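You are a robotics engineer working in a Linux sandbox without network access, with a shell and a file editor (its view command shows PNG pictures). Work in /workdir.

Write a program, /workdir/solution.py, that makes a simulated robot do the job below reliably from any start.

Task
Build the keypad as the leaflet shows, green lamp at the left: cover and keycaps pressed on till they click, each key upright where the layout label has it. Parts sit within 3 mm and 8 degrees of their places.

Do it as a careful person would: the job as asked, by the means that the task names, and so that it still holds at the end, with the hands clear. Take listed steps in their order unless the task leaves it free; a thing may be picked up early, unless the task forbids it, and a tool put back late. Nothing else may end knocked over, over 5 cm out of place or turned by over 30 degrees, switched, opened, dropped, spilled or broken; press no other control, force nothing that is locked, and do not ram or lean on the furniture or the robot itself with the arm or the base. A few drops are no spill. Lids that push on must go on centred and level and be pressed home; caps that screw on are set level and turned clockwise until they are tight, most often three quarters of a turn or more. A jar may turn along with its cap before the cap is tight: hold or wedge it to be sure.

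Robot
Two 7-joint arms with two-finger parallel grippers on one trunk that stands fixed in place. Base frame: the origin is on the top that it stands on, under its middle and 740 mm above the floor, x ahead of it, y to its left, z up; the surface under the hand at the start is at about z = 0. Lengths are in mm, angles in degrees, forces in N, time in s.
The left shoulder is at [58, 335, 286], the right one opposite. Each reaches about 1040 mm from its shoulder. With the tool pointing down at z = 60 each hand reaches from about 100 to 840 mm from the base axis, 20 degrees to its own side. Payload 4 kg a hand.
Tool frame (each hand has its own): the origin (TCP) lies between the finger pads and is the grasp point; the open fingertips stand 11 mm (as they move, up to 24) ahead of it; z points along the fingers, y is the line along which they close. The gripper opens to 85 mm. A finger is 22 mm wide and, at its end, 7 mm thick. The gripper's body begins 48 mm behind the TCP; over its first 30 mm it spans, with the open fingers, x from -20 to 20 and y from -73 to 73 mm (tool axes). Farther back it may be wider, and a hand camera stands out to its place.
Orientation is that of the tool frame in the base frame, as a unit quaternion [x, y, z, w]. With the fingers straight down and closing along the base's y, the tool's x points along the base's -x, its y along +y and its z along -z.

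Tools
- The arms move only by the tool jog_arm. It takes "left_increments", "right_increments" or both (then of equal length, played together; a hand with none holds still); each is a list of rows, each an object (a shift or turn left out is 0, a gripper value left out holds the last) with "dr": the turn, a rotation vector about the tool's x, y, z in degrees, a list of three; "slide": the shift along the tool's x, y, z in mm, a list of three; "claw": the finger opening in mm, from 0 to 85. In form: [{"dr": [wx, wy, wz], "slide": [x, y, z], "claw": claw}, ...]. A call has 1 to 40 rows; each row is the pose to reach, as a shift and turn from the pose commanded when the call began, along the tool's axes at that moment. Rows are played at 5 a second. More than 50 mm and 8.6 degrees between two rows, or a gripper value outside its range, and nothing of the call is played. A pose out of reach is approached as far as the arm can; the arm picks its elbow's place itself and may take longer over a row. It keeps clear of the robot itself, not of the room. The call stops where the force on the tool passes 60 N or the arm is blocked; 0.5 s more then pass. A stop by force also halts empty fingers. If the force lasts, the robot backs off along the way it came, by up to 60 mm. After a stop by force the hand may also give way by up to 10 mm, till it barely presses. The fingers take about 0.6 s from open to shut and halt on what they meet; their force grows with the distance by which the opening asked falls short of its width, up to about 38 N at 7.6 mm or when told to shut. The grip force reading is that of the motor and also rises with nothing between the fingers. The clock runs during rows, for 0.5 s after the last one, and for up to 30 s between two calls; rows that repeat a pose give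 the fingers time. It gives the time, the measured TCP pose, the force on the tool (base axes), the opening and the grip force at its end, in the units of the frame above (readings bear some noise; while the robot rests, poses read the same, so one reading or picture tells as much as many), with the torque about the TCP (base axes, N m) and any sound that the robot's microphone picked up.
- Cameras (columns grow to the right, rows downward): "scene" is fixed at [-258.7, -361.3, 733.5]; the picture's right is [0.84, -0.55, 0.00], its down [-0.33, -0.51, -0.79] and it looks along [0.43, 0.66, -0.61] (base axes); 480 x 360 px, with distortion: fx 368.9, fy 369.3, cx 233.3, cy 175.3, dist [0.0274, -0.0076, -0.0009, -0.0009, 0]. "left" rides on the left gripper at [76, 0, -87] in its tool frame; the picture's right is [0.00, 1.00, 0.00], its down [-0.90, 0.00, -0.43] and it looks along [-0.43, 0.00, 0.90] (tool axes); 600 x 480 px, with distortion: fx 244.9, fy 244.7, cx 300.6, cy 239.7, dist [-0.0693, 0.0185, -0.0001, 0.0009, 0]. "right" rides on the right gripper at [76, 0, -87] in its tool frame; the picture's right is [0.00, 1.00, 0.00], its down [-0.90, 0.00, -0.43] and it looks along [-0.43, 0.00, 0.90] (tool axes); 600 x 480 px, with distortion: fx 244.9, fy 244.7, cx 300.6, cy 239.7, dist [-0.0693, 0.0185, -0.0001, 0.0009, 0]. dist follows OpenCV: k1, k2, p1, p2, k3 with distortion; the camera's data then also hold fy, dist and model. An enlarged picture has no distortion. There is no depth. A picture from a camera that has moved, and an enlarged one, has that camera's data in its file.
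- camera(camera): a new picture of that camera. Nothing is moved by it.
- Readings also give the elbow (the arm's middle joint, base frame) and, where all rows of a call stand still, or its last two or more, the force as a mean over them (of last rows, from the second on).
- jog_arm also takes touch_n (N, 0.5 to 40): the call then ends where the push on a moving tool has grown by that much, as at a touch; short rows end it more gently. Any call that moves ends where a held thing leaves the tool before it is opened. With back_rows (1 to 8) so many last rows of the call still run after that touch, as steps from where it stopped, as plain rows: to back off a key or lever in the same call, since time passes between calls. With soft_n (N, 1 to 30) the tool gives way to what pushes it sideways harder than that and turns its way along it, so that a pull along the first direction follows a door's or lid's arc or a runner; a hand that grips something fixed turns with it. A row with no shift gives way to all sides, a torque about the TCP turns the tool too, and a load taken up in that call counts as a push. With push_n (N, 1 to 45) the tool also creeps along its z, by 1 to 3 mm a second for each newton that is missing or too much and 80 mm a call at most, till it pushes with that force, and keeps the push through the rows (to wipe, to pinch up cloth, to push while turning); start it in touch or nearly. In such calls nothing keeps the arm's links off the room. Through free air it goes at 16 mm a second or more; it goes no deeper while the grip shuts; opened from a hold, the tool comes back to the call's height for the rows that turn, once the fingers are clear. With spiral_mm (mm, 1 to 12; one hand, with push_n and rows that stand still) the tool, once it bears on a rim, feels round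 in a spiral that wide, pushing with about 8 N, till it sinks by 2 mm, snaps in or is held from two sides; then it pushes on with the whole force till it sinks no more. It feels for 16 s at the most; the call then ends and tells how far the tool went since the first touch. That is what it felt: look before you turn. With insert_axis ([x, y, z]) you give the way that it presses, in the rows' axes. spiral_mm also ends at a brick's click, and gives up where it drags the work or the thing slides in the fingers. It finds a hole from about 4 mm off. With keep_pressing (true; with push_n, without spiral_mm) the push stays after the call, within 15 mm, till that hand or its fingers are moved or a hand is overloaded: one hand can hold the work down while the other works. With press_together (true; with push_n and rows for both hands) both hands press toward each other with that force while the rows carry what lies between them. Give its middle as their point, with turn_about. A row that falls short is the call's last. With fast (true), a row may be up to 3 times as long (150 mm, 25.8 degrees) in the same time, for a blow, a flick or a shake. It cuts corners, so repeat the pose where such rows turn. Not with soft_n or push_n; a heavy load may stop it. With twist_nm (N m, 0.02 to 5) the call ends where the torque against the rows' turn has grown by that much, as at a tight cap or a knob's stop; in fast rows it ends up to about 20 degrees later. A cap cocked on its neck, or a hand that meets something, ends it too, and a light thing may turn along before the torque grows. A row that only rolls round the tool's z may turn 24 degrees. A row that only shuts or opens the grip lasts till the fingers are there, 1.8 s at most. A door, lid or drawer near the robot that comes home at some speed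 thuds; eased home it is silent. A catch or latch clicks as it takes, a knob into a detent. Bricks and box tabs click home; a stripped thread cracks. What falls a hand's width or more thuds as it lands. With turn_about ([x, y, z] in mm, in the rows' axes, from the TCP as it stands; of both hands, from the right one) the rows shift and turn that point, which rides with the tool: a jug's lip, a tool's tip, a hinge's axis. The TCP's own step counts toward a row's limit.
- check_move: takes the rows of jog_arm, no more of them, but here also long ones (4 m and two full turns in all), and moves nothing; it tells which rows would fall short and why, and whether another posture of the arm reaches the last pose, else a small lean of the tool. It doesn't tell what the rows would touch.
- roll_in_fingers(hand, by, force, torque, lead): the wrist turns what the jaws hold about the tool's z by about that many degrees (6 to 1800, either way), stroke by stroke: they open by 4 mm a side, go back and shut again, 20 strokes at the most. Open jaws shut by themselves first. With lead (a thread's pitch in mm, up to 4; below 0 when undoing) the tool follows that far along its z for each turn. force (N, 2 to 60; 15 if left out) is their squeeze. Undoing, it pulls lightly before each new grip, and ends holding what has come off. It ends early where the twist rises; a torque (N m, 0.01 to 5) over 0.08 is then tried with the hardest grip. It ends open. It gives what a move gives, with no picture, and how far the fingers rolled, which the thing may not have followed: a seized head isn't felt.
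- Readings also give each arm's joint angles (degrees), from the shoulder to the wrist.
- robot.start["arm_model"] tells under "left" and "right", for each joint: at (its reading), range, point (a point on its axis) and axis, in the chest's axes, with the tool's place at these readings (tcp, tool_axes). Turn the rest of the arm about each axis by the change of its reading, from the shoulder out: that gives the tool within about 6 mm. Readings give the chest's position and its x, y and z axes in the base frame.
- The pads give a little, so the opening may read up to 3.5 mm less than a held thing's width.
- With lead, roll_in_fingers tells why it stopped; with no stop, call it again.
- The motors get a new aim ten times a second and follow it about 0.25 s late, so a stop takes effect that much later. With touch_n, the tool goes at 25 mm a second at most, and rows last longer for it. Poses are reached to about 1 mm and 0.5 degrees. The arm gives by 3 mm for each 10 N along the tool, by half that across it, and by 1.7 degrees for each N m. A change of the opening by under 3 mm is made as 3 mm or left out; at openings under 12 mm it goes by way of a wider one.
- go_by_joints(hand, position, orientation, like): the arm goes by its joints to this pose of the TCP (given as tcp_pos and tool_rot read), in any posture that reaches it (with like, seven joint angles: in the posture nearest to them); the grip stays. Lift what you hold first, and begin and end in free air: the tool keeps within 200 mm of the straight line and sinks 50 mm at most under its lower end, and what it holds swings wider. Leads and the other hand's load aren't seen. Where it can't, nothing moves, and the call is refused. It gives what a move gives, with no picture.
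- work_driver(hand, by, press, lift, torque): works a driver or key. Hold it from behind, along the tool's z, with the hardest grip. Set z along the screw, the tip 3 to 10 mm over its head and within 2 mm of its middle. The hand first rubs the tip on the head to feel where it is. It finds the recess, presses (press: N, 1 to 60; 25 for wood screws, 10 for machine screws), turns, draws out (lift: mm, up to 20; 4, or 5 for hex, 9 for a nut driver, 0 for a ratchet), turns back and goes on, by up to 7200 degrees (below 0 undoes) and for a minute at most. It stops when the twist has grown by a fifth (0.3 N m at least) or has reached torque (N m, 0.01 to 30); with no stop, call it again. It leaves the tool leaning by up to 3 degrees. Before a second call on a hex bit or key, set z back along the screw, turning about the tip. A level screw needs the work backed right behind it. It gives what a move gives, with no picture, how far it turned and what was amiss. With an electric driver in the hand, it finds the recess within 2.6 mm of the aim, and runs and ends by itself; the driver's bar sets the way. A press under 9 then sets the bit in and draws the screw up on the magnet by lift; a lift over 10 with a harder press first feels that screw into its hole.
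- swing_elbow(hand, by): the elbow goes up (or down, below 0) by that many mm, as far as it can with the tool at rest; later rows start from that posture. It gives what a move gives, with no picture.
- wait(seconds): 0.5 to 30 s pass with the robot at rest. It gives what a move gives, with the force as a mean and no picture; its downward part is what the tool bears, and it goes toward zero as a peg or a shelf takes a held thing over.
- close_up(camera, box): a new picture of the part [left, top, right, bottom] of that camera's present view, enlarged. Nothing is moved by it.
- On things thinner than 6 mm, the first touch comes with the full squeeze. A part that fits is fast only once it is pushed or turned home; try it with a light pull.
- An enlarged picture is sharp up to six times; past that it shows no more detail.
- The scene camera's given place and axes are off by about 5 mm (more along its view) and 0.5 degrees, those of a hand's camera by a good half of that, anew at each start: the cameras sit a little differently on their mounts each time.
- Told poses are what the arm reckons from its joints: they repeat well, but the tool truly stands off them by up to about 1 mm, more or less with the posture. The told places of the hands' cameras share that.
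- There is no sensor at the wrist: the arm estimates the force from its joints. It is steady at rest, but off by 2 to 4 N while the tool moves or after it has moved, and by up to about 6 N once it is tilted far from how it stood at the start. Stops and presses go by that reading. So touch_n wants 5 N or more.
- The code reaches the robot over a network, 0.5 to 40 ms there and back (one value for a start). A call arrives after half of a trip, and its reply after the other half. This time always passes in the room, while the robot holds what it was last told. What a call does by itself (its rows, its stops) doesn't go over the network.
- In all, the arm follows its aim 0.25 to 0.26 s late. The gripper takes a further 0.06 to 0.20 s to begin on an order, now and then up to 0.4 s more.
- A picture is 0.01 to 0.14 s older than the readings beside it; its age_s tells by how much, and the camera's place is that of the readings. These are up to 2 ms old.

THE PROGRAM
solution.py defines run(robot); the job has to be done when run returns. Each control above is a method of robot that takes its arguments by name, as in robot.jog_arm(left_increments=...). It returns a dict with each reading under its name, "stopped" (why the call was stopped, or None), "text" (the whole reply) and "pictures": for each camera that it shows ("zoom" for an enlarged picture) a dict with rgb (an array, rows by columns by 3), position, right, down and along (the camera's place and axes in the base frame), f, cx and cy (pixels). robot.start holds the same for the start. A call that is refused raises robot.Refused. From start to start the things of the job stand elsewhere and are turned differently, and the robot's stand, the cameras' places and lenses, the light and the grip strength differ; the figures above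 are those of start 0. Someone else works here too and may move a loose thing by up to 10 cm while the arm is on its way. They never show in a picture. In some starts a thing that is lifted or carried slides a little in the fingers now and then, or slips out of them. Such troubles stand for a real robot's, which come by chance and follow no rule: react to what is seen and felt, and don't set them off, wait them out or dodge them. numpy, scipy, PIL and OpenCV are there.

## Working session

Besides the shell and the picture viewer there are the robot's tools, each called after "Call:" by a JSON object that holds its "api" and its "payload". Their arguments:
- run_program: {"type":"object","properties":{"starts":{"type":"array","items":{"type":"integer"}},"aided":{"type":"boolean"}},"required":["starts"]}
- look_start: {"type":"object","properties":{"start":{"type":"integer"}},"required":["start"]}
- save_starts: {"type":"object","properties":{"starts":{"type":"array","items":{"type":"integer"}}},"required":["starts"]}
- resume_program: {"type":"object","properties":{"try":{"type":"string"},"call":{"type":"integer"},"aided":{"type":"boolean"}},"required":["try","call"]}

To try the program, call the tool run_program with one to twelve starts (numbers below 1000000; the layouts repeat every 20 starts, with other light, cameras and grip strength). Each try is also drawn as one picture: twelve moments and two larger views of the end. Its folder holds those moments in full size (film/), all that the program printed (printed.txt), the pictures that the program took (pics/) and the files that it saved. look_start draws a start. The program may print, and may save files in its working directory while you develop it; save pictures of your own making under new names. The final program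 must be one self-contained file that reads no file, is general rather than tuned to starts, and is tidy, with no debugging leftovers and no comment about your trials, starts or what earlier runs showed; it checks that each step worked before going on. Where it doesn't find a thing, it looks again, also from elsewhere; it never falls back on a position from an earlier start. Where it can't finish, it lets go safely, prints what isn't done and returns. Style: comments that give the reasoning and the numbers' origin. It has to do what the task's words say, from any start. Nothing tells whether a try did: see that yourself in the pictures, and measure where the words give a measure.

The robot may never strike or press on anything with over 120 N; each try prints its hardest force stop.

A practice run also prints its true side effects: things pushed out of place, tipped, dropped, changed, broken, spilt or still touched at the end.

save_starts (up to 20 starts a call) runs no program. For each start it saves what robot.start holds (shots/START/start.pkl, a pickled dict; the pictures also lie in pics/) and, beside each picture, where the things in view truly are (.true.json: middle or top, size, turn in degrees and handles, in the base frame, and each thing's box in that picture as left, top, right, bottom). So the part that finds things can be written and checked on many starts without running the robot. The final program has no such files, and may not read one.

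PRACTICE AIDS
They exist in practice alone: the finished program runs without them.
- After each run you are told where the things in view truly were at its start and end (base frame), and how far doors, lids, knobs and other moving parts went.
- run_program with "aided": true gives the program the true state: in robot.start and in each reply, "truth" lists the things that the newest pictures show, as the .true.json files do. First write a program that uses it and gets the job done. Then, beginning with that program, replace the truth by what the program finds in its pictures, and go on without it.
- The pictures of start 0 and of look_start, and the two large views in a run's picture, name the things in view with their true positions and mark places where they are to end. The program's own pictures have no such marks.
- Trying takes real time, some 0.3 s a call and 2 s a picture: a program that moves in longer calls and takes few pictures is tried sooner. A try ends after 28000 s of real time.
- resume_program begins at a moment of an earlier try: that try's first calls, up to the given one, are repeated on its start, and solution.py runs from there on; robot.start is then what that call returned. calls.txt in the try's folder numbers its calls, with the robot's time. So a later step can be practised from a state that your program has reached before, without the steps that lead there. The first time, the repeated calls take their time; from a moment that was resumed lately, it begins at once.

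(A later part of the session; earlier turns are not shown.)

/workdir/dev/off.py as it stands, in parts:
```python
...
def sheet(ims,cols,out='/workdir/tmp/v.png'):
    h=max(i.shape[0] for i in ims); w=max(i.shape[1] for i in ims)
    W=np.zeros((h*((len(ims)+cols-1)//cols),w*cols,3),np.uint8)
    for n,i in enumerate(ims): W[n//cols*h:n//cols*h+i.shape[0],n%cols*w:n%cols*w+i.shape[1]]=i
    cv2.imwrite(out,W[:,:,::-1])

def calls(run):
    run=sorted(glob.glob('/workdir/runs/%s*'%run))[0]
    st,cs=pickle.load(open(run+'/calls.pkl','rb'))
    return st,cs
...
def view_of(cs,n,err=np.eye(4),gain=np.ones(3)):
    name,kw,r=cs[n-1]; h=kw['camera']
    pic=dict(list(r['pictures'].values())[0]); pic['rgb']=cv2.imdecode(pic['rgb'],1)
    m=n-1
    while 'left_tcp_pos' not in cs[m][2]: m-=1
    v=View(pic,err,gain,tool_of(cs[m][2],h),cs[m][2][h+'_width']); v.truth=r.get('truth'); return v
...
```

View /workdir/runs/027_start0/film.png

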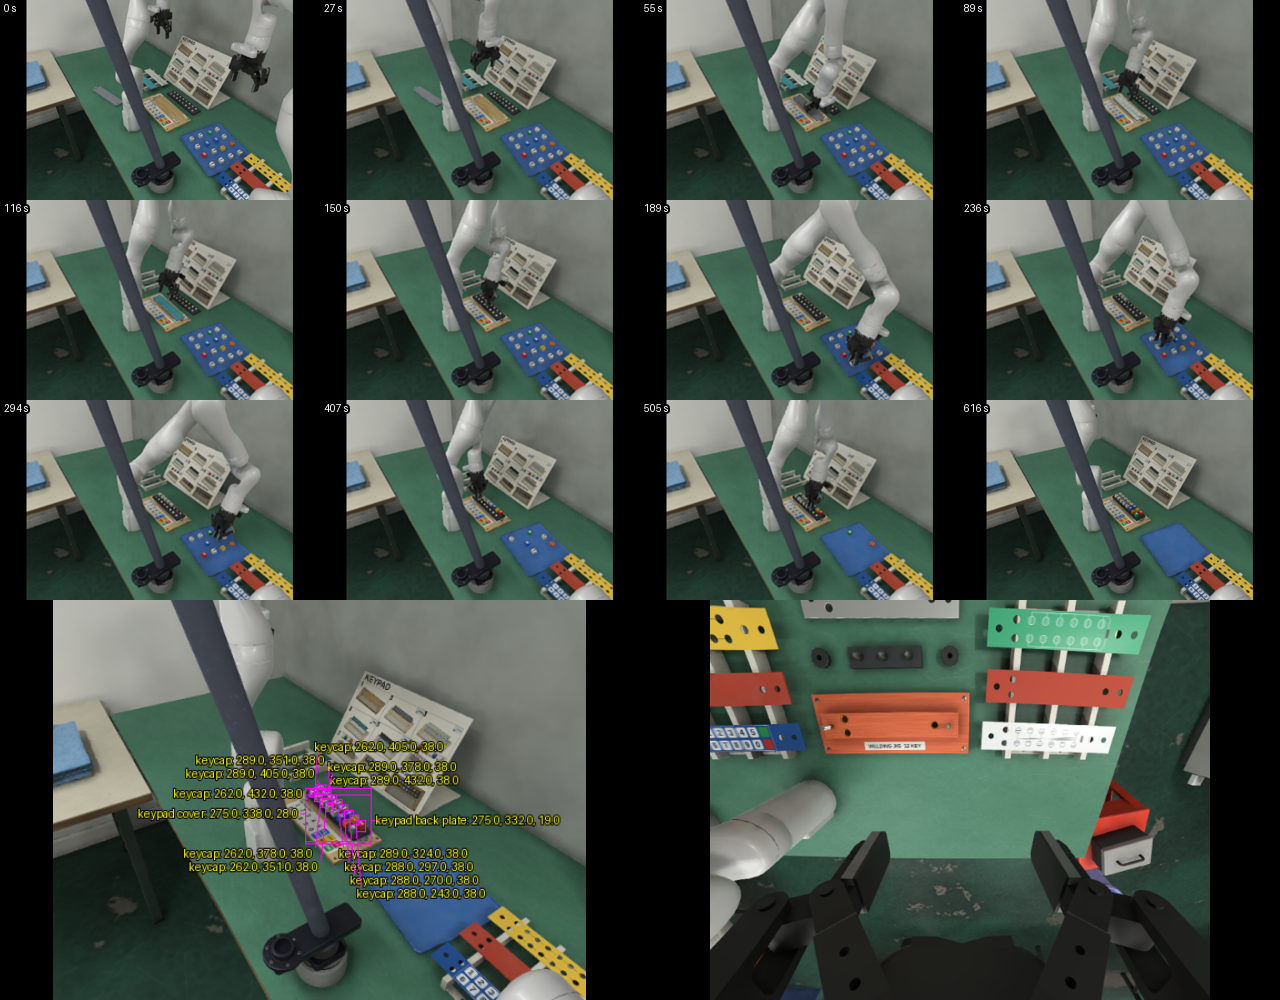

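```bash
cd /workdir; awk '/== laying the cover/{f=1} f' runs/027_start0/log.txt | cut -c1-230 | head -130
```

```text
== laying the cover
  measure cover 8 [387.89 340.87   5.53  90.99   0.07   0.33] ('vs guess', array([0.15, 1.35, 5.53, 0.99, 0.07, 0.33])) [([384.0, 339.0, 8.0], -89.0, 0, [0.0, 16.0])]
   #68 t=118.5 l 6 [ 344.3   341.     93.6  -180.     -3.32] F [-1.3, -0.7, 2.0] w 85.1 0.0 j [19, 22, 28, 131, -18, 34, 22] 
   #69 close_up [33, 0, 566, 425]
  measure cover 8 [383.35 338.84  -0.34 -88.69  -0.14   0.44] ('vs guess', array([ 1.94, -4.54, -5.9 ,  0.32, -0.07,  0.77])) [([384.0, 339.0, 8.0], -89.0, 0, [0.0, 16.0])]
  sight_jig [ 0.15 -0.06 -0.11 -0.  ]
   #70 t=122.3 l 15 [381.7  384.5   49.   -88.41 -20.11] F [-1.1, -1.9, 3.2] w 63.2 0.2 j [0, 39, 38, 124, -56, 52, -11] 
   #71 close_up [83, 22, 519, 370]
  measure cover 5 [383.76 337.38  -1.11 -88.76  -0.01   0.26] ('vs guess', array([ 1.47,  0.38, -0.78, -0.07,  0.13, -0.18])) [([384.0, 339.0, 8.0], -89.0, 0, [0.0, 16.0])]
   #72 t=125.0 l 11 [382.9  382.3   23.3  -89.08 -19.95] F [-1.0, -1.8, 4.0] w 63.2 0.1 j [-1, 43, 36, 125, -60, 49, -7] 
   #73 t=126.1 l 2 [382.8  382.3   23.5  -89.09 -20.03] F [-1.9, -1.0, 5.2] w 56.0 38.0 j [-1, 43, 36, 125, -60, 49, -7] 
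   #74 t=127.6 l 5 [383.   382.4   35.5  -89.08 -19.95] F [-3.2, -1.0, 1.3] w 56.0 37.2 j [0, 41, 37, 125, -58, 50, -9] 
   #75 t=129.5 l 7 [274.6  382.1   59.5  -90.11 -19.71] F [-1.7, -1.8, 1.5] w 56.0 37.6 j [-6, 32, 40, 140, -54, 44, 4] 
   #76 close_up [0, 0, 600, 480]
  measure cover 6 [275.25 337.88  35.77 -90.03   0.96  -0.31] ('vs guess', array([-0.59,  0.79,  1.12,  0.08,  0.67, -0.16])) [([275.0, 338.0, 44.0], -90.0, 0, [35.0, 52.0])]
  sight_jig [ 0.78  0.34 -0.14  0.03]
   #77 t=130.5 l 2 [275.5  382.6   57.5  -90.13 -21.03] F [-1.2, -1.5, 1.5] w 56.0 37.5 j [-8, 33, 40, 140, -54, 45, 6] 
   #78 t=131.4 l 2 [275.1  381.6   58.4  -90.11 -20.7 ] F [-0.6, -2.1, 1.7] w 56.0 37.6 j [-7, 33, 40, 140, -54, 45, 4] 
   #79 t=132.3 l 2 [275.3  381.6   57.1  -90.14 -20.7 ] F [0.7, -1.1, 1.7] w 56.0 37.5 j [-7, 33, 40, 140, -54, 45, 5] 
   #80 t=133.2 l 2 [275.   381.7   58.2  -90.58 -20.52] F [-0.2, -1.7, 1.8] w 56.0 37.4 j [-8, 33, 40, 140, -54, 44, 6] 
   #81 t=137.9 l 24 [275.2  382.    45.4  -90.59 -20.44] F [-2.2, -2.1, 4.7] w 56.0 37.7 j [-9, 35, 38, 141, -58, 43, 9] stopped in row 21 (left hand): the force on the tool changed by as much as was asked; the commanded pose now 
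   #82 t=139.0 l 2 [275.2  382.    45.3  -90.59 -20.44] F [-2.1, -2.1, 4.0] w 64.4 0.1 j [-9, 35, 38, 141, -58, 43, 9] 
   #83 t=140.5 l 5 [274.8  381.3   59.8  -90.57 -20.44] F [-0.7, -1.2, 0.0] w 64.4 0.0 j [-8, 32, 40, 140, -54, 44, 5] 
   #84 t=143.6 l 13 [ 266.9   336.3   146.9  -164.68  -16.01] F [0.2, 0.0, 2.9] w 85.1 0.1 j [21, 15, 32, 130, -11, 54, 4] 
   #85 close_up [70, 0, 507, 349]
  measure cover 8 [274.51 337.74  20.61 -90.15   0.01   0.78] ('vs guess', array([ 0.11, -0.84,  0.68,  0.01,  0.01,  0.78])) [([275.0, 338.0, 29.0], -90.0, 0, [21.0, 37.0])]
  sight_jig [ 0.38 -0.04 -0.23  0.03]
== pressing the cover on
   #86 t=145.4 l 6 [ 270.4   337.2    77.   -180.23   -9.98] F [-0.5, 0.1, 2.8] w 0.0 30.5 j [18, 23, 26, 139, -16, 32, 21] 
   #87 t=146.3 l 2 [ 270.2   338.3    68.   -180.23   -9.98] F [-0.9, -0.5, 4.7] w 0.0 30.2 j [17, 24, 24, 139, -18, 30, 23] 
   #88 t=147.4 l 3 [ 270.8   338.2    58.9  -180.23   -9.98] F [0.3, 1.1, 1.6] w 0.0 30.6 j [16, 26, 23, 140, -19, 27, 24] 
   #89 t=149.6 l 8 [ 271.1   337.8    55.   -180.23   -9.87] F [-1.7, 1.4, 17.9] w 0.0 28.3 j [15, 27, 22, 140, -20, 26, 25] heard: snap
   #90 t=151.7 l 8 [ 271.    337.6    69.5  -180.34   -9.98] F [-1.3, 0.3, 0.6] w 0.0 30.1 j [17, 24, 24, 139, -17, 30, 22] 
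== key 1 of the far row
   #91 t=154.4 l 11 [ 277.4     8.3   179.5  -179.77   -3.44] F [-2.2, -0.4, 2.8] w 85.1 0.0 j [68, 21, 19, 107, -11, 56, -43] 
   #92 close_up [127, 1, 472, 278]
  keys {np.int64(0): 0.91, np.int64(1): 0.9, np.int64(2): 0.92, np.int64(3): 0.94, np.int64(4): 0.92, np.int64(5): 0.88, np.int64(6): 0.84, np.int64(7): 0.76, np.int64(8): 0.94, np.int64(9): 0.93, np.int64(10): 0.94, np.int64(11):
   #93 t=157.3 l 6 [ 265.8   -64.6    56.8  -189.93  -11.65] F [1.2, -0.8, 3.0] w 32.4 0.0 j [64, 42, 11, 98, -20, 51, -31] 
   #94 close_up [236, 197, 360, 297]
  read 0 0.90 other 0.64 [ 262.44  -64.57    4.   -100.5     0.      0.  ] vs guess [ 0.6   0.06 -0.83] [([263.0, -65.0, 12.0], -99.0, 0, [4.0, 19.0])]
   #95 t=159.7 l 9 [ 265.4   -64.6    36.7  -190.37  -12.21] F [-1.1, -1.2, 3.8] w 32.4 0.1 j [63, 44, 10, 98, -21, 49, -29] 
   #96 t=161.0 l 2 [ 265.4   -64.5    36.7  -190.37  -12.21] F [-1.0, -1.1, 3.8] w 16.7 37.5 j [63, 44, 10, 98, -21, 49, -29] 
   #97 t=162.6 l 5 [ 265.1   -65.1    48.6  -190.37  -12.21] F [0.1, 0.1, 0.0] w 16.7 38.3 j [63, 43, 10, 98, -21, 50, -30] 
   #98 t=166.2 l 15 [ 291.3   433.2    73.5  -179.99  -11.82] F [-0.8, -1.2, 3.9] w 16.7 38.2 j [-1, 27, 25, 131, -11, 36, 34] 
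   #99 close_up [233, 217, 366, 323]
  read 0 0.82 other 0.53 [288.52 433.3   40.78 -88.65  -0.12   0.18] vs guess [-0.16 -0.1   1.34] [([289.0, 433.0, 48.0], -89.0, 0, [41.0, 56.0])]
   #100 t=167.2 l 2 [ 290.8   432.4    71.6  -181.52  -12.18] F [-1.4, 0.1, 2.9] w 16.7 37.6 j [0, 28, 25, 131, -10, 35, 34] 
   #101 t=168.1 l 2 [ 291.6   431.6    70.7  -181.61  -11.82] F [-1.4, 0.0, 3.8] w 16.7 37.9 j [-1, 28, 24, 131, -11, 35, 34] 
   #102 t=169.0 l 2 [ 290.9   432.6    70.5  -181.61  -11.82] F [-1.1, -0.4, 2.7] w 16.7 37.4 j [-1, 28, 24, 131, -11, 35, 34] 
   #103 t=171.5 l 10 [ 291.1   432.4    64.6  -181.52  -12.18] F [-0.2, -0.2, 2.8] w 16.7 37.8 j [-1, 29, 24, 131, -11, 34, 34] 
   #104 t=172.8 l 2 [ 291.1   432.4    64.6  -181.52  -12.18] F [0.0, -0.1, 3.1] w 22.3 0.0 j [-1, 29, 24, 131, -11, 34, 34] 
   #105 t=174.3 l 5 [ 290.9   432.8    82.5  -181.52  -12.06] F [-0.8, -1.5, 1.3] w 22.3 0.0 j [0, 26, 25, 130, -9, 38, 33] 
   #106 close_up [235, 195, 361, 296]
  read 0 0.88 other 0.63 [288.61 432.69  30.94 -90.5    0.     0.  ] vs guess [-0.13  0.26 -0.31] [([289.0, 433.0, 39.0], -91.0, 0, [31.0, 46.0])]
   #107 t=175.3 l 2 [ 285.1   432.1    83.5  -180.34  -12.05] F [0.5, 0.3, 0.8] w 0.0 26.7 j [0, 25, 26, 131, -9, 37, 33] 
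   #108 t=176.4 l 3 [ 285.2   432.9    74.3  -180.34  -12.05] F [0.1, -0.9, 3.5] w 0.0 26.9 j [-1, 27, 25, 132, -10, 35, 34] 
   #109 t=178.5 l 8 [ 285.9   432.5    70.2  -180.46  -11.82] F [-1.9, -2.5, 17.7] w 0.0 27.8 j [-2, 27, 24, 132, -11, 34, 34] heard: snap
   #110 t=180.6 l 8 [ 285.9   433.1    84.   -180.34  -11.93] F [0.1, -0.1, 1.8] w 0.0 26.7 j [0, 25, 25, 131, -9, 37, 33] 
== key 2 of the far row
   #111 t=184.2 l 15 [ 219.7   -59.3    56.4  -184.15  -12.06] F [-0.6, -0.6, 4.6] w 32.0 0.1 j [68, 39, 11, 105, -23, 46, -37] 
   #112 close_up [235, 198, 359, 298]
  read 1 0.93 other 0.76 [215.55 -58.91   4.   -93.58   0.     0.  ] vs guess [0.47 0.04 0.89] [([216.0, -59.0, 12.0], -93.0, 0, [4.0, 19.0])]
   #113 t=186.6 l 9 [ 218.1   -58.8    36.1  -183.68  -12.06] F [-0.1, -1.0, 1.9] w 32.0 0.0 j [67, 42, 10, 106, -24, 43, -36] 
   #114 t=187.9 l 2 [ 218.3   -58.9    36.4  -183.68  -11.94] F [0.4, -0.8, 2.6] w 16.7 38.0 j [67, 42, 10, 106, -24, 43, -36] 
   #115 t=189.4 l 5 [ 218.5   -58.7    48.4  -183.68  -11.94] F [0.1, -1.3, 0.2] w 16.7 37.1 j [67, 40, 10, 105, -24, 45, -37] 
   #116 t=192.7 l 14 [ 290.7   405.3    72.6  -180.35  -12.17] F [0.5, -0.3, 1.0] w 16.7 37.9 j [4, 27, 24, 132, -12, 35, 29] 
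   #117 close_up [231, 217, 364, 323]
  read 1 0.82 other 0.67 [288.01 405.44  40.21 -89.2    0.08  -0.17] vs guess [-0.08  0.18  1.15] [([288.0, 406.0, 48.0], -90.0, 0, [40.0, 55.0])]
   #118 t=193.7 l 2 [ 290.7   405.3    70.6  -181.25  -11.7 ] F [-0.1, -1.2, 2.3] w 16.7 38.0 j [4, 27, 24, 132, -12, 34, 30] 
   #119 t=196.2 l 10 [ 291.1   405.2    64.2  -181.25  -11.7 ] F [-0.6, -1.3, 2.8] w 16.7 37.8 j [3, 28, 23, 133, -12, 33, 31] 
   #120 t=197.2 l 2 [ 291.1   405.1    64.3  -181.25  -11.7 ] F [-0.9, -1.1, 2.7] w 22.3 0.1 j [3, 28, 23, 133, -12, 33, 31] 
   #121 t=198.8 l 5 [ 291.4   405.4    82.1  -181.37  -11.59] F [-2.0, -0.1, 0.8] w 22.3 0.1 j [4, 25, 24, 132, -10, 37, 29] 
   #122 close_up [234, 197, 360, 298]
  read 1 0.93 other 0.73 [288.16 405.13  30.94 -90.92   0.     0.  ] vs guess [ 0.43 -0.1  -0.74] [([289.0, 405.0, 39.0], -91.0, 0, [31.0, 46.0])]
   #123 t=199.7 l 2 [ 284.4   405.8    84.   -179.9   -12.06] F [0.2, 1.2, 1.5] w 0.0 26.8 j [5, 24, 25, 132, -10, 37, 28] 
   #124 t=200.8 l 3 [ 285.1   405.2    74.   -180.48  -12.06] F [-0.5, 0.4, 3.0] w 0.0 26.8 j [4, 26, 24, 133, -11, 35, 29] 
   #125 t=202.9 l 8 [ 285.7   405.7    70.2  -180.48  -11.93] F [-0.2, 0.2, 15.8] w 0.0 27.9 j [4, 27, 24, 133, -11, 34, 30] heard: snap
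   #126 t=205.0 l 8 [ 285.2   405.7    84.2  -180.48  -12.06] F [-0.8, 0.3, 0.0] w 0.0 27.1 j [5, 24, 25, 132, -10, 37, 28] 
== key 3 of the far row
   #127 t=208.4 l 14 [ 317.3   -71.3    58.   -185.99  -12.18] F [-0.3, -0.3, 1.5] w 32.0 0.2 j [59, 45, 13, 90, -21, 56, -30] 
   #128 close_up [235, 197, 359, 296]
  read 2 0.93 other 0.80 [313.21 -70.72   4.   -95.91   0.     0.  ] vs guess [0.43 0.28 0.34] [([314.0, -71.0, 12.0], -96.0, 0, [4.0, 19.0])]
   #129 t=210.8 l 9 [ 316.    -70.     36.7  -185.88  -12.07] F [-0.3, -0.7, 3.1] w 32.0 0.1 j [59, 47, 12, 92, -22, 53, -29] 
   #130 t=212.1 l 2 [ 316.4   -70.6    36.6  -185.86  -11.84] F [-0.6, 1.3, 2.4] w 16.7 37.9 j [59, 47, 12, 92, -22, 53, -29] 
   #131 t=213.6 l 5 [ 316.4   -70.8    49.   -185.98  -11.84] F [-2.0, -0.5, -1.0] w 16.7 37.8 j [59, 46, 12, 91, -21, 54, -30] 
   #132 t=216.9 l 14 [ 290.7   379.2    72.6  -180.    -12.06] F [-0.8, -1.1, 2.8] w 16.7 38.1 j [8, 26, 23, 133, -12, 35, 25] 
   #133 close_up [233, 217, 366, 324]
  read 2 0.77 other 0.63 [287.24 379.22  40.01 -89.02   0.    -0.06] vs guess [-0.02 -0.18  0.98] [([287.0, 380.0, 47.0], -90.0, 0, [40.0, 55.0])]
   #134 t=217.9 l 2 [ 292.2   378.3    69.8  -181.38  -12.06] F [-0.5, 0.0, 1.7] w 16.7 37.3 j [8, 27, 23, 133, -12, 34, 26] 
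   #135 t=218.8 l 2 [ 292.1   378.2    71.1  -181.38  -12.06] F [0.1, -1.2, 0.5] w 16.7 37.7 j [8, 26, 23, 133, -12, 35, 26] 
   #136 t=219.7 l 2 [ 291.2   378.8    70.9  -180.92  -12.06] F [0.6, -1.0, 1.3] w 16.7 38.0 j [8, 27, 23, 133, -12, 35, 25] 
   #137 t=220.6 l 2 [ 291.1   378.7    69.6  -180.92  -12.06] F [-0.2, -0.8, 1.5] w 16.7 38.1 j [8, 27, 23, 133, -12, 34, 26] 
   #138 t=222.9 l 9 [ 292.2   378.4    64.5  -180.92  -12.06] F [2.2, -1.0, 4.4] w 16.7 37.6 j [8, 28, 22, 133, -13, 33, 26] 
   #139 t=224.2 l 2 [ 292.2   378.4    64.4  -181.38  -12.06] F [1.6, -1.4, 3.4] w 22.3 0.1 j [8, 28, 22, 133, -13, 33, 26] 
   #140 t=225.7 l 5 [ 291.9   378.8    82.8  -181.38  -12.06] F [0.6, -1.3, 0.3] w 22.3 0.0 j [9, 24, 24, 132, -11, 37, 24] 
   #141 close_up [235, 197, 361, 297]
  read 2 0.94 other 0.82 [287.71 378.59  30.94 -90.62   0.     0.  ] vs guess [-0.03 -0.47 -0.43] [([289.0, 379.0, 39.0], -91.0, 0, [31.0, 46.0])]
   #142 t=226.7 l 2 [ 284.6   378.4    84.3  -180.11  -12.05] F [0.8, -0.2, 1.2] w 0.0 27.4 j [9, 24, 24, 134, -11, 37, 24] 
   #143 t=227.8 l 3 [ 284.6   378.6    73.5  -180.01  -11.59] F [-0.1, -1.1, 3.5] w 0.0 26.8 j [8, 25, 23, 134, -12, 34, 25] 
   #144 t=229.9 l 8 [ 286.4   378.1    70.8  -179.9   -11.25] F [-1.4, -0.8, 23.2] w 0.0 27.8 j [8, 26, 23, 134, -13, 33, 25] 
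   #145 t=231.2 l 4 [ 285.4   378.1    69.9  -180.01  -11.25] F [-1.9, -1.1, 28.2] w 0.0 28.1 j [8, 26, 22, 135, -13, 33, 25] heard: snap
   #146 t=233.5 l 9 [ 285.3   378.6    83.3  -180.01  -11.71] F [-1.6, -1.6, 0.8] w 0.0 26.5 j [9, 24, 24, 134, -11, 36, 24] 
== key 4 of the far row
   #147 t=236.2 l 11 [ 231.1    43.     56.6  -190.97  -12.01] F [-1.1, -0.2, 3.5] w 32.0 0.1 j [58, 34, 9, 119, -20, 40, -23] 
   #148 close_up [234, 196, 360, 296]
  read 3 0.92 other 0.55 [ 229.03   43.66    4.   -100.16    0.      0.  ] vs guess [0.26 0.35 0.73] [([229.0, 44.0, 12.0], -101.0, 0, [4.0, 19.0])]
   #149 t=238.7 l 9 [ 231.6    43.     36.5  -190.16  -11.99] F [-1.5, -0.5, 2.7] w 32.0 0.1 j [58, 36, 8, 119, -22, 36, -22] 
   #150 t=239.8 l 2 [ 231.6    43.     36.5  -190.16  -11.99] F [-1.4, -0.4, 3.1] w 16.7 38.0 j [58, 36, 8, 119, -22, 36, -22] 
   #151 t=241.3 l 5 [ 231.6    43.     49.4  -190.16  -11.99] F [-0.1, 0.7, 0.6] w 16.7 37.7 j [59, 34, 10, 119, -22, 38, -22] 
   #152 t=243.8 l 10 [ 290.1   352.3    71.3  -180.09  -12.06] F [-0.8, -0.6, 3.3] w 16.7 37.6 j [12, 26, 22, 134, -14, 35, 21] 
   #153 close_up [232, 218, 366, 325]
  read 3 0.69 other 0.34 [288.02 352.17  38.8  -90.61  -0.24  -0.06] vs guess [-0.    0.61 -0.52] [([288.0, 352.0, 46.0], -91.0, 0, [38.0, 54.0])]
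   #154 t=244.7 l 2 [ 291.4   351.8    69.7  -179.66  -11.93] F [-1.4, -0.5, 1.0] w 16.7 37.8 j [12, 26, 22, 134, -14, 34, 20] 
   #155 t=245.7 l 2 [ 290.    351.3    70.4  -179.66  -11.93] F [-1.3, -0.3, 0.8] w 16.7 38.1 j [12, 26, 22, 134, -14, 34, 20] 
   #156 t=248.0 l 10 [ 289.7   351.4    66.9  -179.66  -11.93] F [-1.8, 0.4, 1.0] w 16.7 37.6 j [12, 27, 21, 134, -14, 34, 21] stopped in row 9 (left hand): the force on the tool changed by as much as was asked; the commanded pose
   #157 t=249.1 l 2 [ 289.7   351.4    66.9  -179.66  -11.93] F [-2.3, 0.8, 0.8] w 22.3 0.1 j [12, 27, 21, 134, -14, 34, 21] 
   #158 t=250.6 l 5 [ 289.2   351.     85.   -179.66  -11.93] F [-1.7, 1.4, 0.5] w 22.3 0.0 j [14, 24, 23, 133, -12, 37, 19] 
   #159 close_up [234, 191, 360, 292]
  read 3 0.91 other 0.56 [287.71 351.5   30.94 -88.04   0.     0.  ] vs guess [ 0.06 -0.38  2.15] [([288.0, 351.0, 39.0], -87.0, 0, [31.0, 46.0])]
   #160 t=251.5 l 2 [ 285.4   351.2    83.9  -180.35  -11.93] F [-0.1, 0.2, 2.9] w 0.0 27.1 j [13, 23, 23, 134, -12, 37, 19] 
   #161 t=252.6 l 3 [ 284.6   351.9    73.9  -180.24  -12.05] F [-2.1, -0.8, 3.6] w 0.0 27.1 j [12, 25, 22, 135, -13, 34, 20] 
   #162 t=254.8 l 8 [ 285.9   352.5    70.6  -180.22  -11.82] F [-1.4, -0.8, 19.1] w 0.0 27.9 j [12, 26, 21, 135, -13, 34, 21] 
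   #163 t=256.1 l 4 [ 285.2   352.6    70.   -180.22  -11.93] F [-2.7, -0.2, 25.3] w 0.0 27.5 j [12, 26, 21, 135, -14, 34, 21] heard: snap
   #164 t=258.4 l 9 [ 284.9   351.9    83.6  -180.22  -12.29] F [1.2, -1.7, -0.7] w 0.0 27.1 j [13, 24, 22, 134, -12, 37, 19] 
== key 5 of the far row
   #165 t=262.1 l 15 [360.9  -83.9   57.7  -95.53  19.98] F [-1.7, 1.4, 1.5] w 32.0 0.0 j [88, 66, 61, 74, -38, 80, -115] 
   #166 close_up [233, 225, 360, 326]
  read 4 0.92 other 0.78 [361.11 -79.53   4.   -96.18   0.     0.  ] vs guess [ 0.47  0.69 -0.46] [([361.0, -80.0, 12.0], -96.0, 0, [4.0, 19.0])]
   #167 t=264.5 l 9 [360.3  -83.2   37.3  -96.02  19.9 ] F [-2.4, 1.1, 1.7] w 32.0 0.1 j [88, 67, 60, 74, -39, 77, -115] 
   #168 t=265.8 l 2 [361.1  -83.8   37.4  -96.04  19.83] F [-1.3, 1.1, 2.3] w 16.7 38.3 j [87, 67, 60, 74, -39, 77, -115] 
```

```bash
cd /workdir; awk '/== key 7 of the near/{f=1} f' runs/027_start0/log.txt | cut -c1-260 | head -120; grep -n "#16[5-9]\|#17[0-9] \|#18[0-3] " runs/027_start0/log.txt | cut -c1-200
```

```text
== key 7 of the near row
   #354 t=522.9 l 16 [ 369.5   -33.3    57.   -280.74  -22.03] F [-1.9, 0.0, 1.2] w 32.0 0.0 j [64, 50, 9, 82, 9, 64, 39] 
   #355 close_up [236, 189, 357, 286]
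  read 14 0.82 other 0.47 [ 371.58  -27.69    4.   -100.49    0.      0.  ] vs guess [-0.34  0.25  0.4 ] [([289.0, 244.0, 38.0], -88.0, 0, [30.0, 45.0])]
   #356 t=525.3 l 9 [ 370.5   -32.5    37.2  -280.74  -22.03] F [-0.7, 0.2, 1.9] w 32.0 0.1 j [64, 52, 9, 82, 9, 62, 38] 
   #357 t=526.6 l 2 [ 370.5   -32.5    37.4  -280.74  -22.03] F [-0.8, 0.2, 2.2] w 16.7 37.5 j [64, 52, 9, 82, 9, 62, 38] 
   #358 t=528.1 l 5 [ 371.    -32.8    49.1  -280.74  -22.03] F [-1.3, 0.7, 0.5] w 16.7 38.0 j [63, 51, 9, 82, 9, 64, 38] 
   #359 t=530.8 l 11 [ 260.6   266.2    72.8  -270.06  -21.76] F [0.2, 0.9, 3.1] w 16.7 37.5 j [55, 27, 18, 139, 18, 30, 36] 
   #360 close_up [232, 213, 362, 317]
  read 14 0.39 other 0.33 [260.6  270.99  39.38 -89.48  -0.24  -0.1 ] vs guess [-0.02  0.05  0.59] [([289.0, 271.0, 38.0], -89.0, 0, [30.0, 45.0])]
!! key 7 of the near row: the keycap is not seen in the fingers; trying again
   #361 t=533.6 l 11 [ 369.5   -33.1    48.7  -280.99  -22.04] F [0.1, -0.6, -0.2] w 16.7 37.8 j [64, 51, 9, 82, 9, 64, 38] 
   #362 t=537.9 l 19 [ 370.1   -32.9    37.4  -280.99  -22.04] F [-1.7, -0.9, 3.1] w 16.7 37.5 j [64, 52, 9, 82, 9, 62, 38] 
   #363 t=539.0 l 2 [ 370.    -32.8    37.3  -280.99  -22.04] F [-1.9, -0.6, 2.1] w 22.3 0.1 j [64, 52, 9, 82, 9, 62, 38] 
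   #364 t=540.5 l 5 [ 369.6   -33.     89.9  -281.    -21.97] F [-1.2, 0.4, -1.0] w 22.3 0.1 j [63, 47, 8, 81, 10, 68, 39] 
   #365 t=544.5 l 16 [ 263.1   271.1    83.2  -179.89  -12.06] F [-0.2, -0.5, 1.8] w 32.4 0.0 j [35, 23, 30, 137, -21, 37, 12] 
   #366 close_up [236, 194, 362, 295]
  read 14 -0.02 other 0.30 [261.41 278.54  29.94 -88.31   0.     0.  ] vs guess [-7.89  0.55  1.87] [([289.0, 271.0, 38.0], -89.0, 0, [30.0, 45.0])]
   #367 t=546.4 l 6 [ 234.3   269.4   179.8  -180.24   -2.86] F [-1.5, 1.2, 0.7] w 84.8 0.0 j [51, -5, 31, 138, 3, 49, -22] 
   #368 close_up [127, 4, 469, 278]
  keys {np.int64(15): 0.89} gain [1.07 1.06 1.08]
   #369 t=551.0 l 15 [260.8  209.1  220.4  -90.08   9.74] F [-1.1, 0.2, 1.4] w 84.8 0.0 j [47, 1, 7, 124, 8, 62, -135] 
   #370 close_up [156, 44, 441, 272]
  keys {np.int64(15): 0.89} gain [1.07 1.06 1.08]
   #371 t=554.1 l 9 [303.8  -19.1  180.   -89.84  -2.84] F [-1.3, 1.4, 0.7] w 84.8 0.1 j [56, 22, 3, 104, -4, 52, -141] 
   #372 close_up [127, 4, 470, 278]
  keys {np.int64(14): 0.83, np.int64(15): 0.9} gain [1.07 1.06 1.08]
!! key 7 of the near row: the keycap is no longer where it was; trying again
   #373 t=555.5 l 2 [304.1  -18.9  181.2  -89.84  -2.84] F [-1.4, 1.6, 0.4] w 84.8 0.0 j [56, 22, 3, 104, -4, 52, -141] 
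   #374 t=557.5 l 7 [ 369.2   -32.7    56.8  -100.92   20.15] F [0.8, 2.7, 1.6] w 32.4 0.0 j [63, 49, 8, 84, 9, 62, -141] 
   #375 close_up [235, 226, 362, 327]
  read 14 0.77 other 0.50 [ 370.63  -28.7     4.   -100.02    0.      0.  ] vs guess [0.25 0.22 1.22] [([289.0, 244.0, 38.0], -88.0, 0, [30.0, 45.0])]
   #376 t=559.9 l 9 [ 370.1   -33.6    37.3  -100.54   19.46] F [0.0, 0.0, 2.7] w 32.4 0.1 j [62, 51, 8, 84, 8, 60, -141] 
   #377 t=561.0 l 2 [ 370.2   -33.6    37.4  -100.54   19.46] F [0.2, 0.0, 3.1] w 16.7 37.9 j [62, 51, 8, 84, 8, 60, -141] 
   #378 t=562.5 l 5 [ 370.3   -33.7    49.5  -100.54   19.46] F [-1.1, -0.7, -0.3] w 16.7 37.9 j [62, 50, 8, 84, 8, 61, -141] 
   #379 t=565.4 l 11 [259.3  265.2   75.   -90.15  20.28] F [-0.2, 0.8, 3.6] w 16.7 37.4 j [55, 25, 18, 140, 17, 30, -143] 
   #380 close_up [231, 227, 371, 339]
  read 14 0.75 other 0.52 [259.23 270.6   41.67 -89.82   0.28  -0.11] vs guess [-0.02 -0.02  0.33] [([289.0, 271.0, 38.0], -89.0, 0, [30.0, 45.0])]
   #381 t=566.3 l 2 [261.6  264.8   71.5  -90.16  20.2 ] F [-2.8, -0.8, 2.4] w 16.7 37.8 j [54, 26, 18, 140, 17, 29, -143] 
   #382 t=567.2 l 2 [260.5  265.5   70.6  -90.56  20.19] F [-0.8, 0.6, 0.9] w 16.7 36.8 j [54, 26, 18, 140, 17, 28, -143] 
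   #383 t=568.1 l 2 [260.5  265.6   71.7  -90.51  19.54] F [-1.4, -0.3, 0.0] w 16.7 37.3 j [54, 26, 18, 140, 17, 28, -142] 
   #384 t=569.0 l 2 [261.8  264.3   71.5  -90.59  20.19] F [0.4, 0.9, 0.7] w 16.7 37.5 j [54, 26, 18, 140, 17, 29, -143] 
   #385 t=571.6 l 10 [261.5  265.    66.8  -90.59  20.19] F [-0.8, 0.7, 1.2] w 16.7 37.9 j [54, 27, 18, 140, 17, 28, -143] stopped in row 10 (left hand): the force on the tool changed by as much as was asked; the commanded pose now lies on the row's line, as f
   #386 t=572.8 l 2 [261.5  265.    66.8  -90.59  20.19] F [-0.9, 0.7, 1.5] w 22.3 0.0 j [54, 27, 18, 140, 17, 28, -143] 
   #387 t=574.2 l 5 [261.2  264.7   84.5  -90.59  20.19] F [0.2, 1.1, 1.0] w 22.3 0.0 j [55, 23, 18, 139, 17, 32, -142] 
   #388 close_up [234, 223, 360, 324]
  read 14 0.82 other 0.52 [261.97 270.12  30.94 -91.25   0.     0.  ] vs guess [ 0.53  1.14 -1.07] [([289.0, 270.0, 38.0], -89.0, 0, [30.0, 45.0])]
   #389 t=575.2 l 2 [260.9  270.7   84.   -90.16  20.2 ] F [0.3, 0.2, 1.3] w 0.0 30.3 j [54, 23, 19, 140, 17, 32, -142] 
   #390 t=576.3 l 3 [260.9  270.4   75.4  -90.07  20.27] F [-0.5, 0.4, 1.5] w 0.0 31.0 j [54, 25, 19, 140, 17, 29, -142] 
   #391 t=578.4 l 8 [261.3  269.4   71.4  -90.09  19.79] F [-0.5, -0.1, 18.8] w 0.0 27.6 j [54, 26, 19, 140, 17, 28, -142] 
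   #392 t=579.7 l 4 [261.1  269.8   70.6  -89.99  19.62] F [0.4, 2.6, 27.4] w 0.0 28.0 j [53, 26, 19, 140, 17, 28, -141] heard: snap
   #393 t=582.0 l 9 [261.4  269.9   85.4  -90.07  19.63] F [-0.3, 2.1, 0.0] w 0.0 30.2 j [54, 23, 19, 140, 17, 32, -141] 
== key 8 of the near row
   #394 t=586.0 l 17 [ 336.3    75.2    55.4  -192.37  -11.91] F [0.1, -0.2, 2.9] w 32.0 0.0 j [20, 41, -27, 108, 16, 46, -43] 
   #395 close_up [235, 196, 361, 297]
  read 15 0.56 other 0.22 [ 334.23   75.39    4.   -102.2     0.      0.  ] vs guess [ 0.16 -0.12 -0.  ] [([289.0, 243.0, 38.0], -88.0, 0, [30.0, 45.0])]
   #396 t=588.1 l 8 [ 337.     74.3    36.3  -192.26  -11.92] F [-1.2, -0.1, 4.0] w 32.0 0.0 j [21, 44, -26, 108, 17, 44, -44] 
   #397 t=589.5 l 2 [ 337.1    74.3    36.4  -192.26  -11.92] F [-1.3, -0.4, 4.5] w 16.7 37.8 j [21, 44, -26, 108, 17, 44, -44] 
   #398 t=591.0 l 5 [ 337.     74.     48.4  -192.26  -11.92] F [-0.8, -0.3, 0.2] w 16.7 38.5 j [21, 42, -26, 108, 16, 45, -43] 
   #399 t=593.1 l 8 [ 263.    244.1    72.4  -179.87  -12.4 ] F [-1.2, -0.3, 2.8] w 16.7 37.6 j [-3, 27, -26, 135, 13, 33, -34] 
   #400 close_up [232, 216, 366, 323]
  read 15 0.84 other 0.26 [259.35 244.35  40.03 -90.86  -0.11  -0.4 ] vs guess [-0.31 -0.34 -0.98] [([289.0, 243.0, 38.0], -88.0, 0, [30.0, 45.0])]
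   #401 t=594.0 l 2 [ 264.5   243.4    69.9  -179.43  -11.59] F [-1.3, 0.8, 2.3] w 16.7 37.9 j [-2, 27, -25, 135, 13, 32, -35] 
   #402 t=594.9 l 2 [ 264.7   243.3    70.8  -179.42  -12.29] F [-1.8, 0.0, 2.9] w 16.7 38.0 j [-2, 28, -26, 134, 13, 32, -34] 
   #403 t=595.8 l 2 [ 264.6   243.4    70.7  -178.84  -12.29] F [-0.9, -0.2, 2.7] w 16.7 37.5 j [-3, 27, -26, 135, 13, 32, -34] 
   #404 t=596.7 l 2 [ 263.7   243.8    69.8  -179.43  -11.59] F [-0.7, -1.0, 1.7] w 16.7 37.7 j [-2, 27, -25, 135, 13, 31, -35] 
   #405 t=599.2 l 9 [ 263.8   243.1    65.3  -179.43  -11.59] F [-1.8, 0.7, 3.0] w 16.7 37.7 j [-1, 28, -25, 136, 14, 30, -35] stopped in row 9 (left hand): the force on the tool changed by as much as was asked; the commanded pose now lies on the row's line, a
   #406 t=600.3 l 2 [ 263.8   243.1    65.3  -179.43  -11.59] F [-1.5, 0.6, 3.0] w 22.3 0.0 j [-1, 28, -25, 135, 14, 30, -35] 
   #407 t=601.8 l 5 [ 263.6   243.     84.3  -179.32  -11.59] F [-0.8, 0.5, 1.4] w 22.3 0.1 j [-3, 25, -27, 134, 11, 35, -33] 
   #408 close_up [234, 195, 360, 295]
  read 15 0.82 other 0.30 [260.31 243.21  30.94 -89.53   0.     0.  ] vs guess [ 0.44 -0.43  0.65] [([288.0, 243.0, 38.0], -88.0, 0, [30.0, 45.0])]
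   #409 t=602.7 l 2 [ 257.7   244.2    83.3  -180.47  -11.59] F [0.3, -0.9, 2.6] w 0.0 31.1 j [-3, 24, -27, 135, 12, 34, -33] 
   #410 t=603.8 l 3 [ 257.7   242.9    73.9  -179.87  -12.29] F [-1.1, 0.8, 2.3] w 0.0 30.5 j [-2, 26, -26, 135, 12, 33, -34] 
   #411 t=605.9 l 8 [ 258.5   243.1    71.   -179.87  -12.05] F [-1.1, -0.6, 21.7] w 0.0 28.4 j [-2, 27, -26, 136, 13, 32, -34] 
   #412 t=607.2 l 4 [ 257.2   243.     70.   -179.89  -12.06] F [-1.8, -0.3, 28.8] w 0.0 28.2 j [-2, 27, -25, 136, 13, 31, -34] heard: snap
   #413 t=609.5 l 9 [ 257.2   243.     84.   -179.87  -12.29] F [-1.4, -0.3, -0.1] w 0.0 31.3 j [-3, 25, -27, 135, 11, 35, -32] 
   #414 t=611.3 l 6 [ 254.9   338.2   134.8  -180.03  -15.87] F [0.3, -1.8, 1.4] w 85.1 0.1 j [-23, 16, -26, 131, 9, 50, -9] 
   #415 close_up [70, 0, 529, 367]
  sight_jig [ 0.06 -0.03 -0.28  0.01]
  read 0 0.94 other 0.65 [288.27 432.42  29.65 -91.86   0.     0.  ] vs guess [ 0.1  -0.03 -1.68] [([289.0, 432.0, 38.0], -92.0, 0, [30.0, 45.0])]
  read 1 0.94 other 0.76 [288.12 405.37  29.65 -91.47   0.     0.  ] vs guess [ 0.14 -0.1  -1.29] [([289.0, 405.0, 38.0], -91.0, 0, [30.0, 45.0])]
  read 2 0.93 other 0.82 [287.96 378.21  29.65 -90.09   0.     0.  ] vs guess [ 0.3  -0.18  0.08] [([289.0, 378.0, 38.0], -91.0, 0, [30.0, 45.0])]
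  read 3 0.93 other 0.60 [287.81 351.22  29.65 -86.13   0.     0.  ] vs guess [ 0.29 -0.25  4.04] [([289.0, 351.0, 38.0], -88.0, 0, [30.0, 45.0])]
  read 4 0.94 other 0.81 [287.7  324.18  29.65 -90.98   0.     0.  ] vs guess [ 0.33 -0.27 -0.81] [([289.0, 324.0, 38.0], -92.0, 0, [30.0, 45.0])]
  read 5 0.89 other 0.77 [287.58 297.23  29.65 -90.7    0.     0.  ] vs guess [ 0.28 -0.31 -0.52] [([288.0, 297.0, 38.0], -91.0, 0, [30.0, 45.0])]
  read 6 0.92 other 0.60 [287.4  270.12  29.65 -89.53   0.     0.  ] vs guess [ 0.4  -0.41  0.65] [([288.0, 270.0, 38.0], -90.0, 0, [30.0, 45.0])]
  read 7 0.87 other 0.32 [287.24 243.13  29.65 -88.12   0.     0.  ] vs guess [ 0.38 -0.49  2.06] [([288.0, 243.0, 38.0], -88.0, 0, [30.0, 45.0])]
  read 8 0.93 other 0.85 [261.13 432.51  29.65 -91.88   0.     0.  ] vs guess [ 0.08 -0.17 -1.71] [([262.0, 432.0, 38.0], -91.0, 0, [30.0, 45.0])]
  read 9 0.94 other 0.67 [261.04 405.46  29.65 -91.13   0.     0.  ] vs guess [ 0.13 -0.19 -0.96] [([262.0, 405.0, 38.0], -91.0, 0, [30.0, 45.0])]
  read 10 0.93 other 0.84 [260.9  378.37  29.65 -89.72   0.     0.  ] vs guess [ 0.23 -0.24  0.46] [([262.0, 378.0, 38.0], -91.0, 0, [30.0, 45.0])]
  read 11 0.94 other 0.85 [260.8  351.23  29.65 -92.51   0.     0.  ] vs guess [ 0.36 -0.26 -2.33] [([262.0, 351.0, 38.0], -94.0, 0, [30.0, 45.0])]
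  read 12 0.96 other 0.84 [260.58 324.32  29.65 -88.64   0.     0.  ] vs guess [ 0.28 -0.4   1.53] [([262.0, 351.0, 38.0], -94.0, 0, [30.0, 45.0])]
  read 13 0.86 other 0.69 [260.53 297.35  29.65 -91.18   0.     0.  ] vs guess [ 0.25 -0.37 -1.01] [([288.0, 297.0, 38.0], -91.0, 0, [30.0, 45.0])]
  read 14 0.84 other 0.51 [260.3  270.35  29.65 -89.92   0.     0.  ] vs guess [ 0.25 -0.5   0.26] [([288.0, 270.0, 38.0], -90.0, 0, [30.0, 45.0])]
  read 15 0.88 other 0.22 [260.22 243.22  29.65 -89.4    0.     0.  ] vs guess [ 0.37 -0.5   0.78] [([288.0, 243.0, 38.0], -88.0, 0, [30.0, 45.0])]
!! The keypad is built.
   #416 t=612.4 l 2 [ 255.2   338.2   135.8  -180.03  -15.87] F [-1.0, -1.9, 2.2] w 85.1 0.0 j [-23, 16, -26, 131, 8, 50, -9] 
   #417 t=615.9 l 15 [ 181.    661.3   328.6  -180.23    0.  ] F [-1.2, -1.6, 1.6] w 85.1 0.0 j [-56, 6, 16, 96, -2, 78, 73] 
226:   #165 t=262.1 l 15 [360.9  -83.9   57.7  -95.53  19.98] F [-1.7, 1.4, 1.5] w 32.0 0.0 j [88, 66, 61, 74, -38, 80, -115] 
227:   #166 close_up [233, 225, 360, 326]
229:   #167 t=264.5 l 9 [360.3  -83.2   37.3  -96.02  19.9 ] F [-2.4, 1.1, 1.7] w 32.0 0.1 j [88, 67, 60, 74, -39, 77, -115] 
230:   #168 t=265.8 l 2 [361.1  -83.8   37.4  -96.04  19.83] F [-1.3, 1.1, 2.3] w 16.7 38.3 j [87, 67, 60, 74, -39, 77, -115] 
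231:   #169 t=267.3 l 5 [360.5  -83.5   49.4  -96.02  19.9 ] F [-1.7, 1.8, -2.0] w 16.7 37.6 j [88, 66, 60, 74, -38, 78, -115] 
232:   #170 t=270.5 l 13 [289.6  320.7   74.4  -90.48  20.04] F [-0.9, 0.9, 2.9] w 16.7 37.8 j [72, 38, 66, 142, -32, 28, -71] 
233:   #171 close_up [224, 230, 365, 343]
235:   #172 t=271.5 l 2 [287.5  319.2   71.3  -91.47  20.04] F [-0.7, 0.2, 0.2] w 16.7 38.7 j [72, 38, 64, 143, -33, 27, -70] 
236:   #173 t=272.4 l 2 [288.3  320.    71.3  -91.47  20.04] F [-0.8, -0.8, 0.3] w 16.7 37.8 j [72, 38, 64, 142, -33, 27, -70] 
237:   #174 t=273.3 l 2 [287.5  319.2   71.2  -91.47  20.04] F [0.3, -0.2, 0.6] w 16.7 37.3 j [72, 38, 64, 142, -33, 27, -70] 
238:   #175 t=274.2 l 2 [287.2  320.    71.1  -91.45  19.79] F [1.0, 0.1, 1.5] w 16.7 38.1 j [72, 38, 64, 143, -33, 26, -70] 
239:   #176 t=276.7 l 10 [287.7  319.9   65.6  -91.45  19.79] F [-1.1, 1.0, 2.0] w 16.7 37.8 j [70, 38, 62, 143, -35, 25, -69] 
240:   #177 t=277.8 l 2 [287.7  319.9   65.6  -91.45  19.79] F [-1.1, 1.0, 2.1] w 22.3 0.0 j [70, 38, 62, 143, -35, 25, -69] 
241:   #178 t=279.3 l 5 [287.6  320.    83.4  -91.45  19.79] F [-0.1, 0.7, 1.2] w 22.3 0.1 j [75, 37, 68, 142, -30, 29, -71] 
242:   #179 close_up [233, 224, 361, 327]
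244:   #180 t=280.3 l 2 [288.   323.6   84.4  -90.24  19.87] F [0.0, 1.4, 0.2] w 0.0 26.9 j [74, 37, 69, 142, -30, 30, -72] 
245:   #181 t=281.4 l 3 [287.7  324.9   74.7  -90.24  20.03] F [-0.7, 0.0, 2.6] w 0.0 27.0 j [72, 38, 66, 142, -32, 28, -70] 
246:   #182 t=283.5 l 8 [288.8  324.9   71.   -90.28  19.95] F [-0.1, 1.8, 19.6] w 0.0 27.6 j [71, 38, 64, 143, -34, 26, -70] heard: snap
247:   #183 t=285.6 l 8 [287.9  324.4   83.8  -90.04  20.28] F [-0.6, 2.1, 1.0] w 0.0 27.3 j [74, 37, 69, 142, -30, 30, -72] 
```

```bash
cd /workdir; cat > tmp/b2.py <<'EOF'
import sys; sys.path.insert(0,'/workdir/dev')
from off import *
st,cs=calls(sys.argv[1])
sheet([np.clip(view_of(cs,int(n)).rgb,0,255).astype(np.uint8) for n in sys.argv[2:]],3)
EOF
python3 tmp/b2.py 027 355 360 380 395 153 415; grep -o "read [0-9]* 0\.[0-7][0-9] other [-0-9.]*" runs/027_start0/log.txt | tr '\n' ';'; du -sh runs/027_start0/*
```

```text
read 2 0.77 other 0.63;read 3 0.69 other 0.34;read 5 0.78 other 0.63;read 6 0.79 other 0.51;read 6 0.62 other 0.37;read 7 0.74 other 0.20;read 9 0.58 other 0.36;read 11 0.73 other 0.63;read 12 0.61 other 0.50;read 14 0.39 other 0.33;read 14 0.77 other 0.50;read 14 0.75 other 0.52;read 15 0.56 other 0.22;27M	runs/027_start0/calls.pkl
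12K	runs/027_start0/calls.txt
2.7M	runs/027_start0/film
1.3M	runs/027_start0/film.png
64K	runs/027_start0/log.txt
24M	runs/027_start0/pics
4.0K	runs/027_start0/printed.txt
68K	runs/027_start0/solution.py
```

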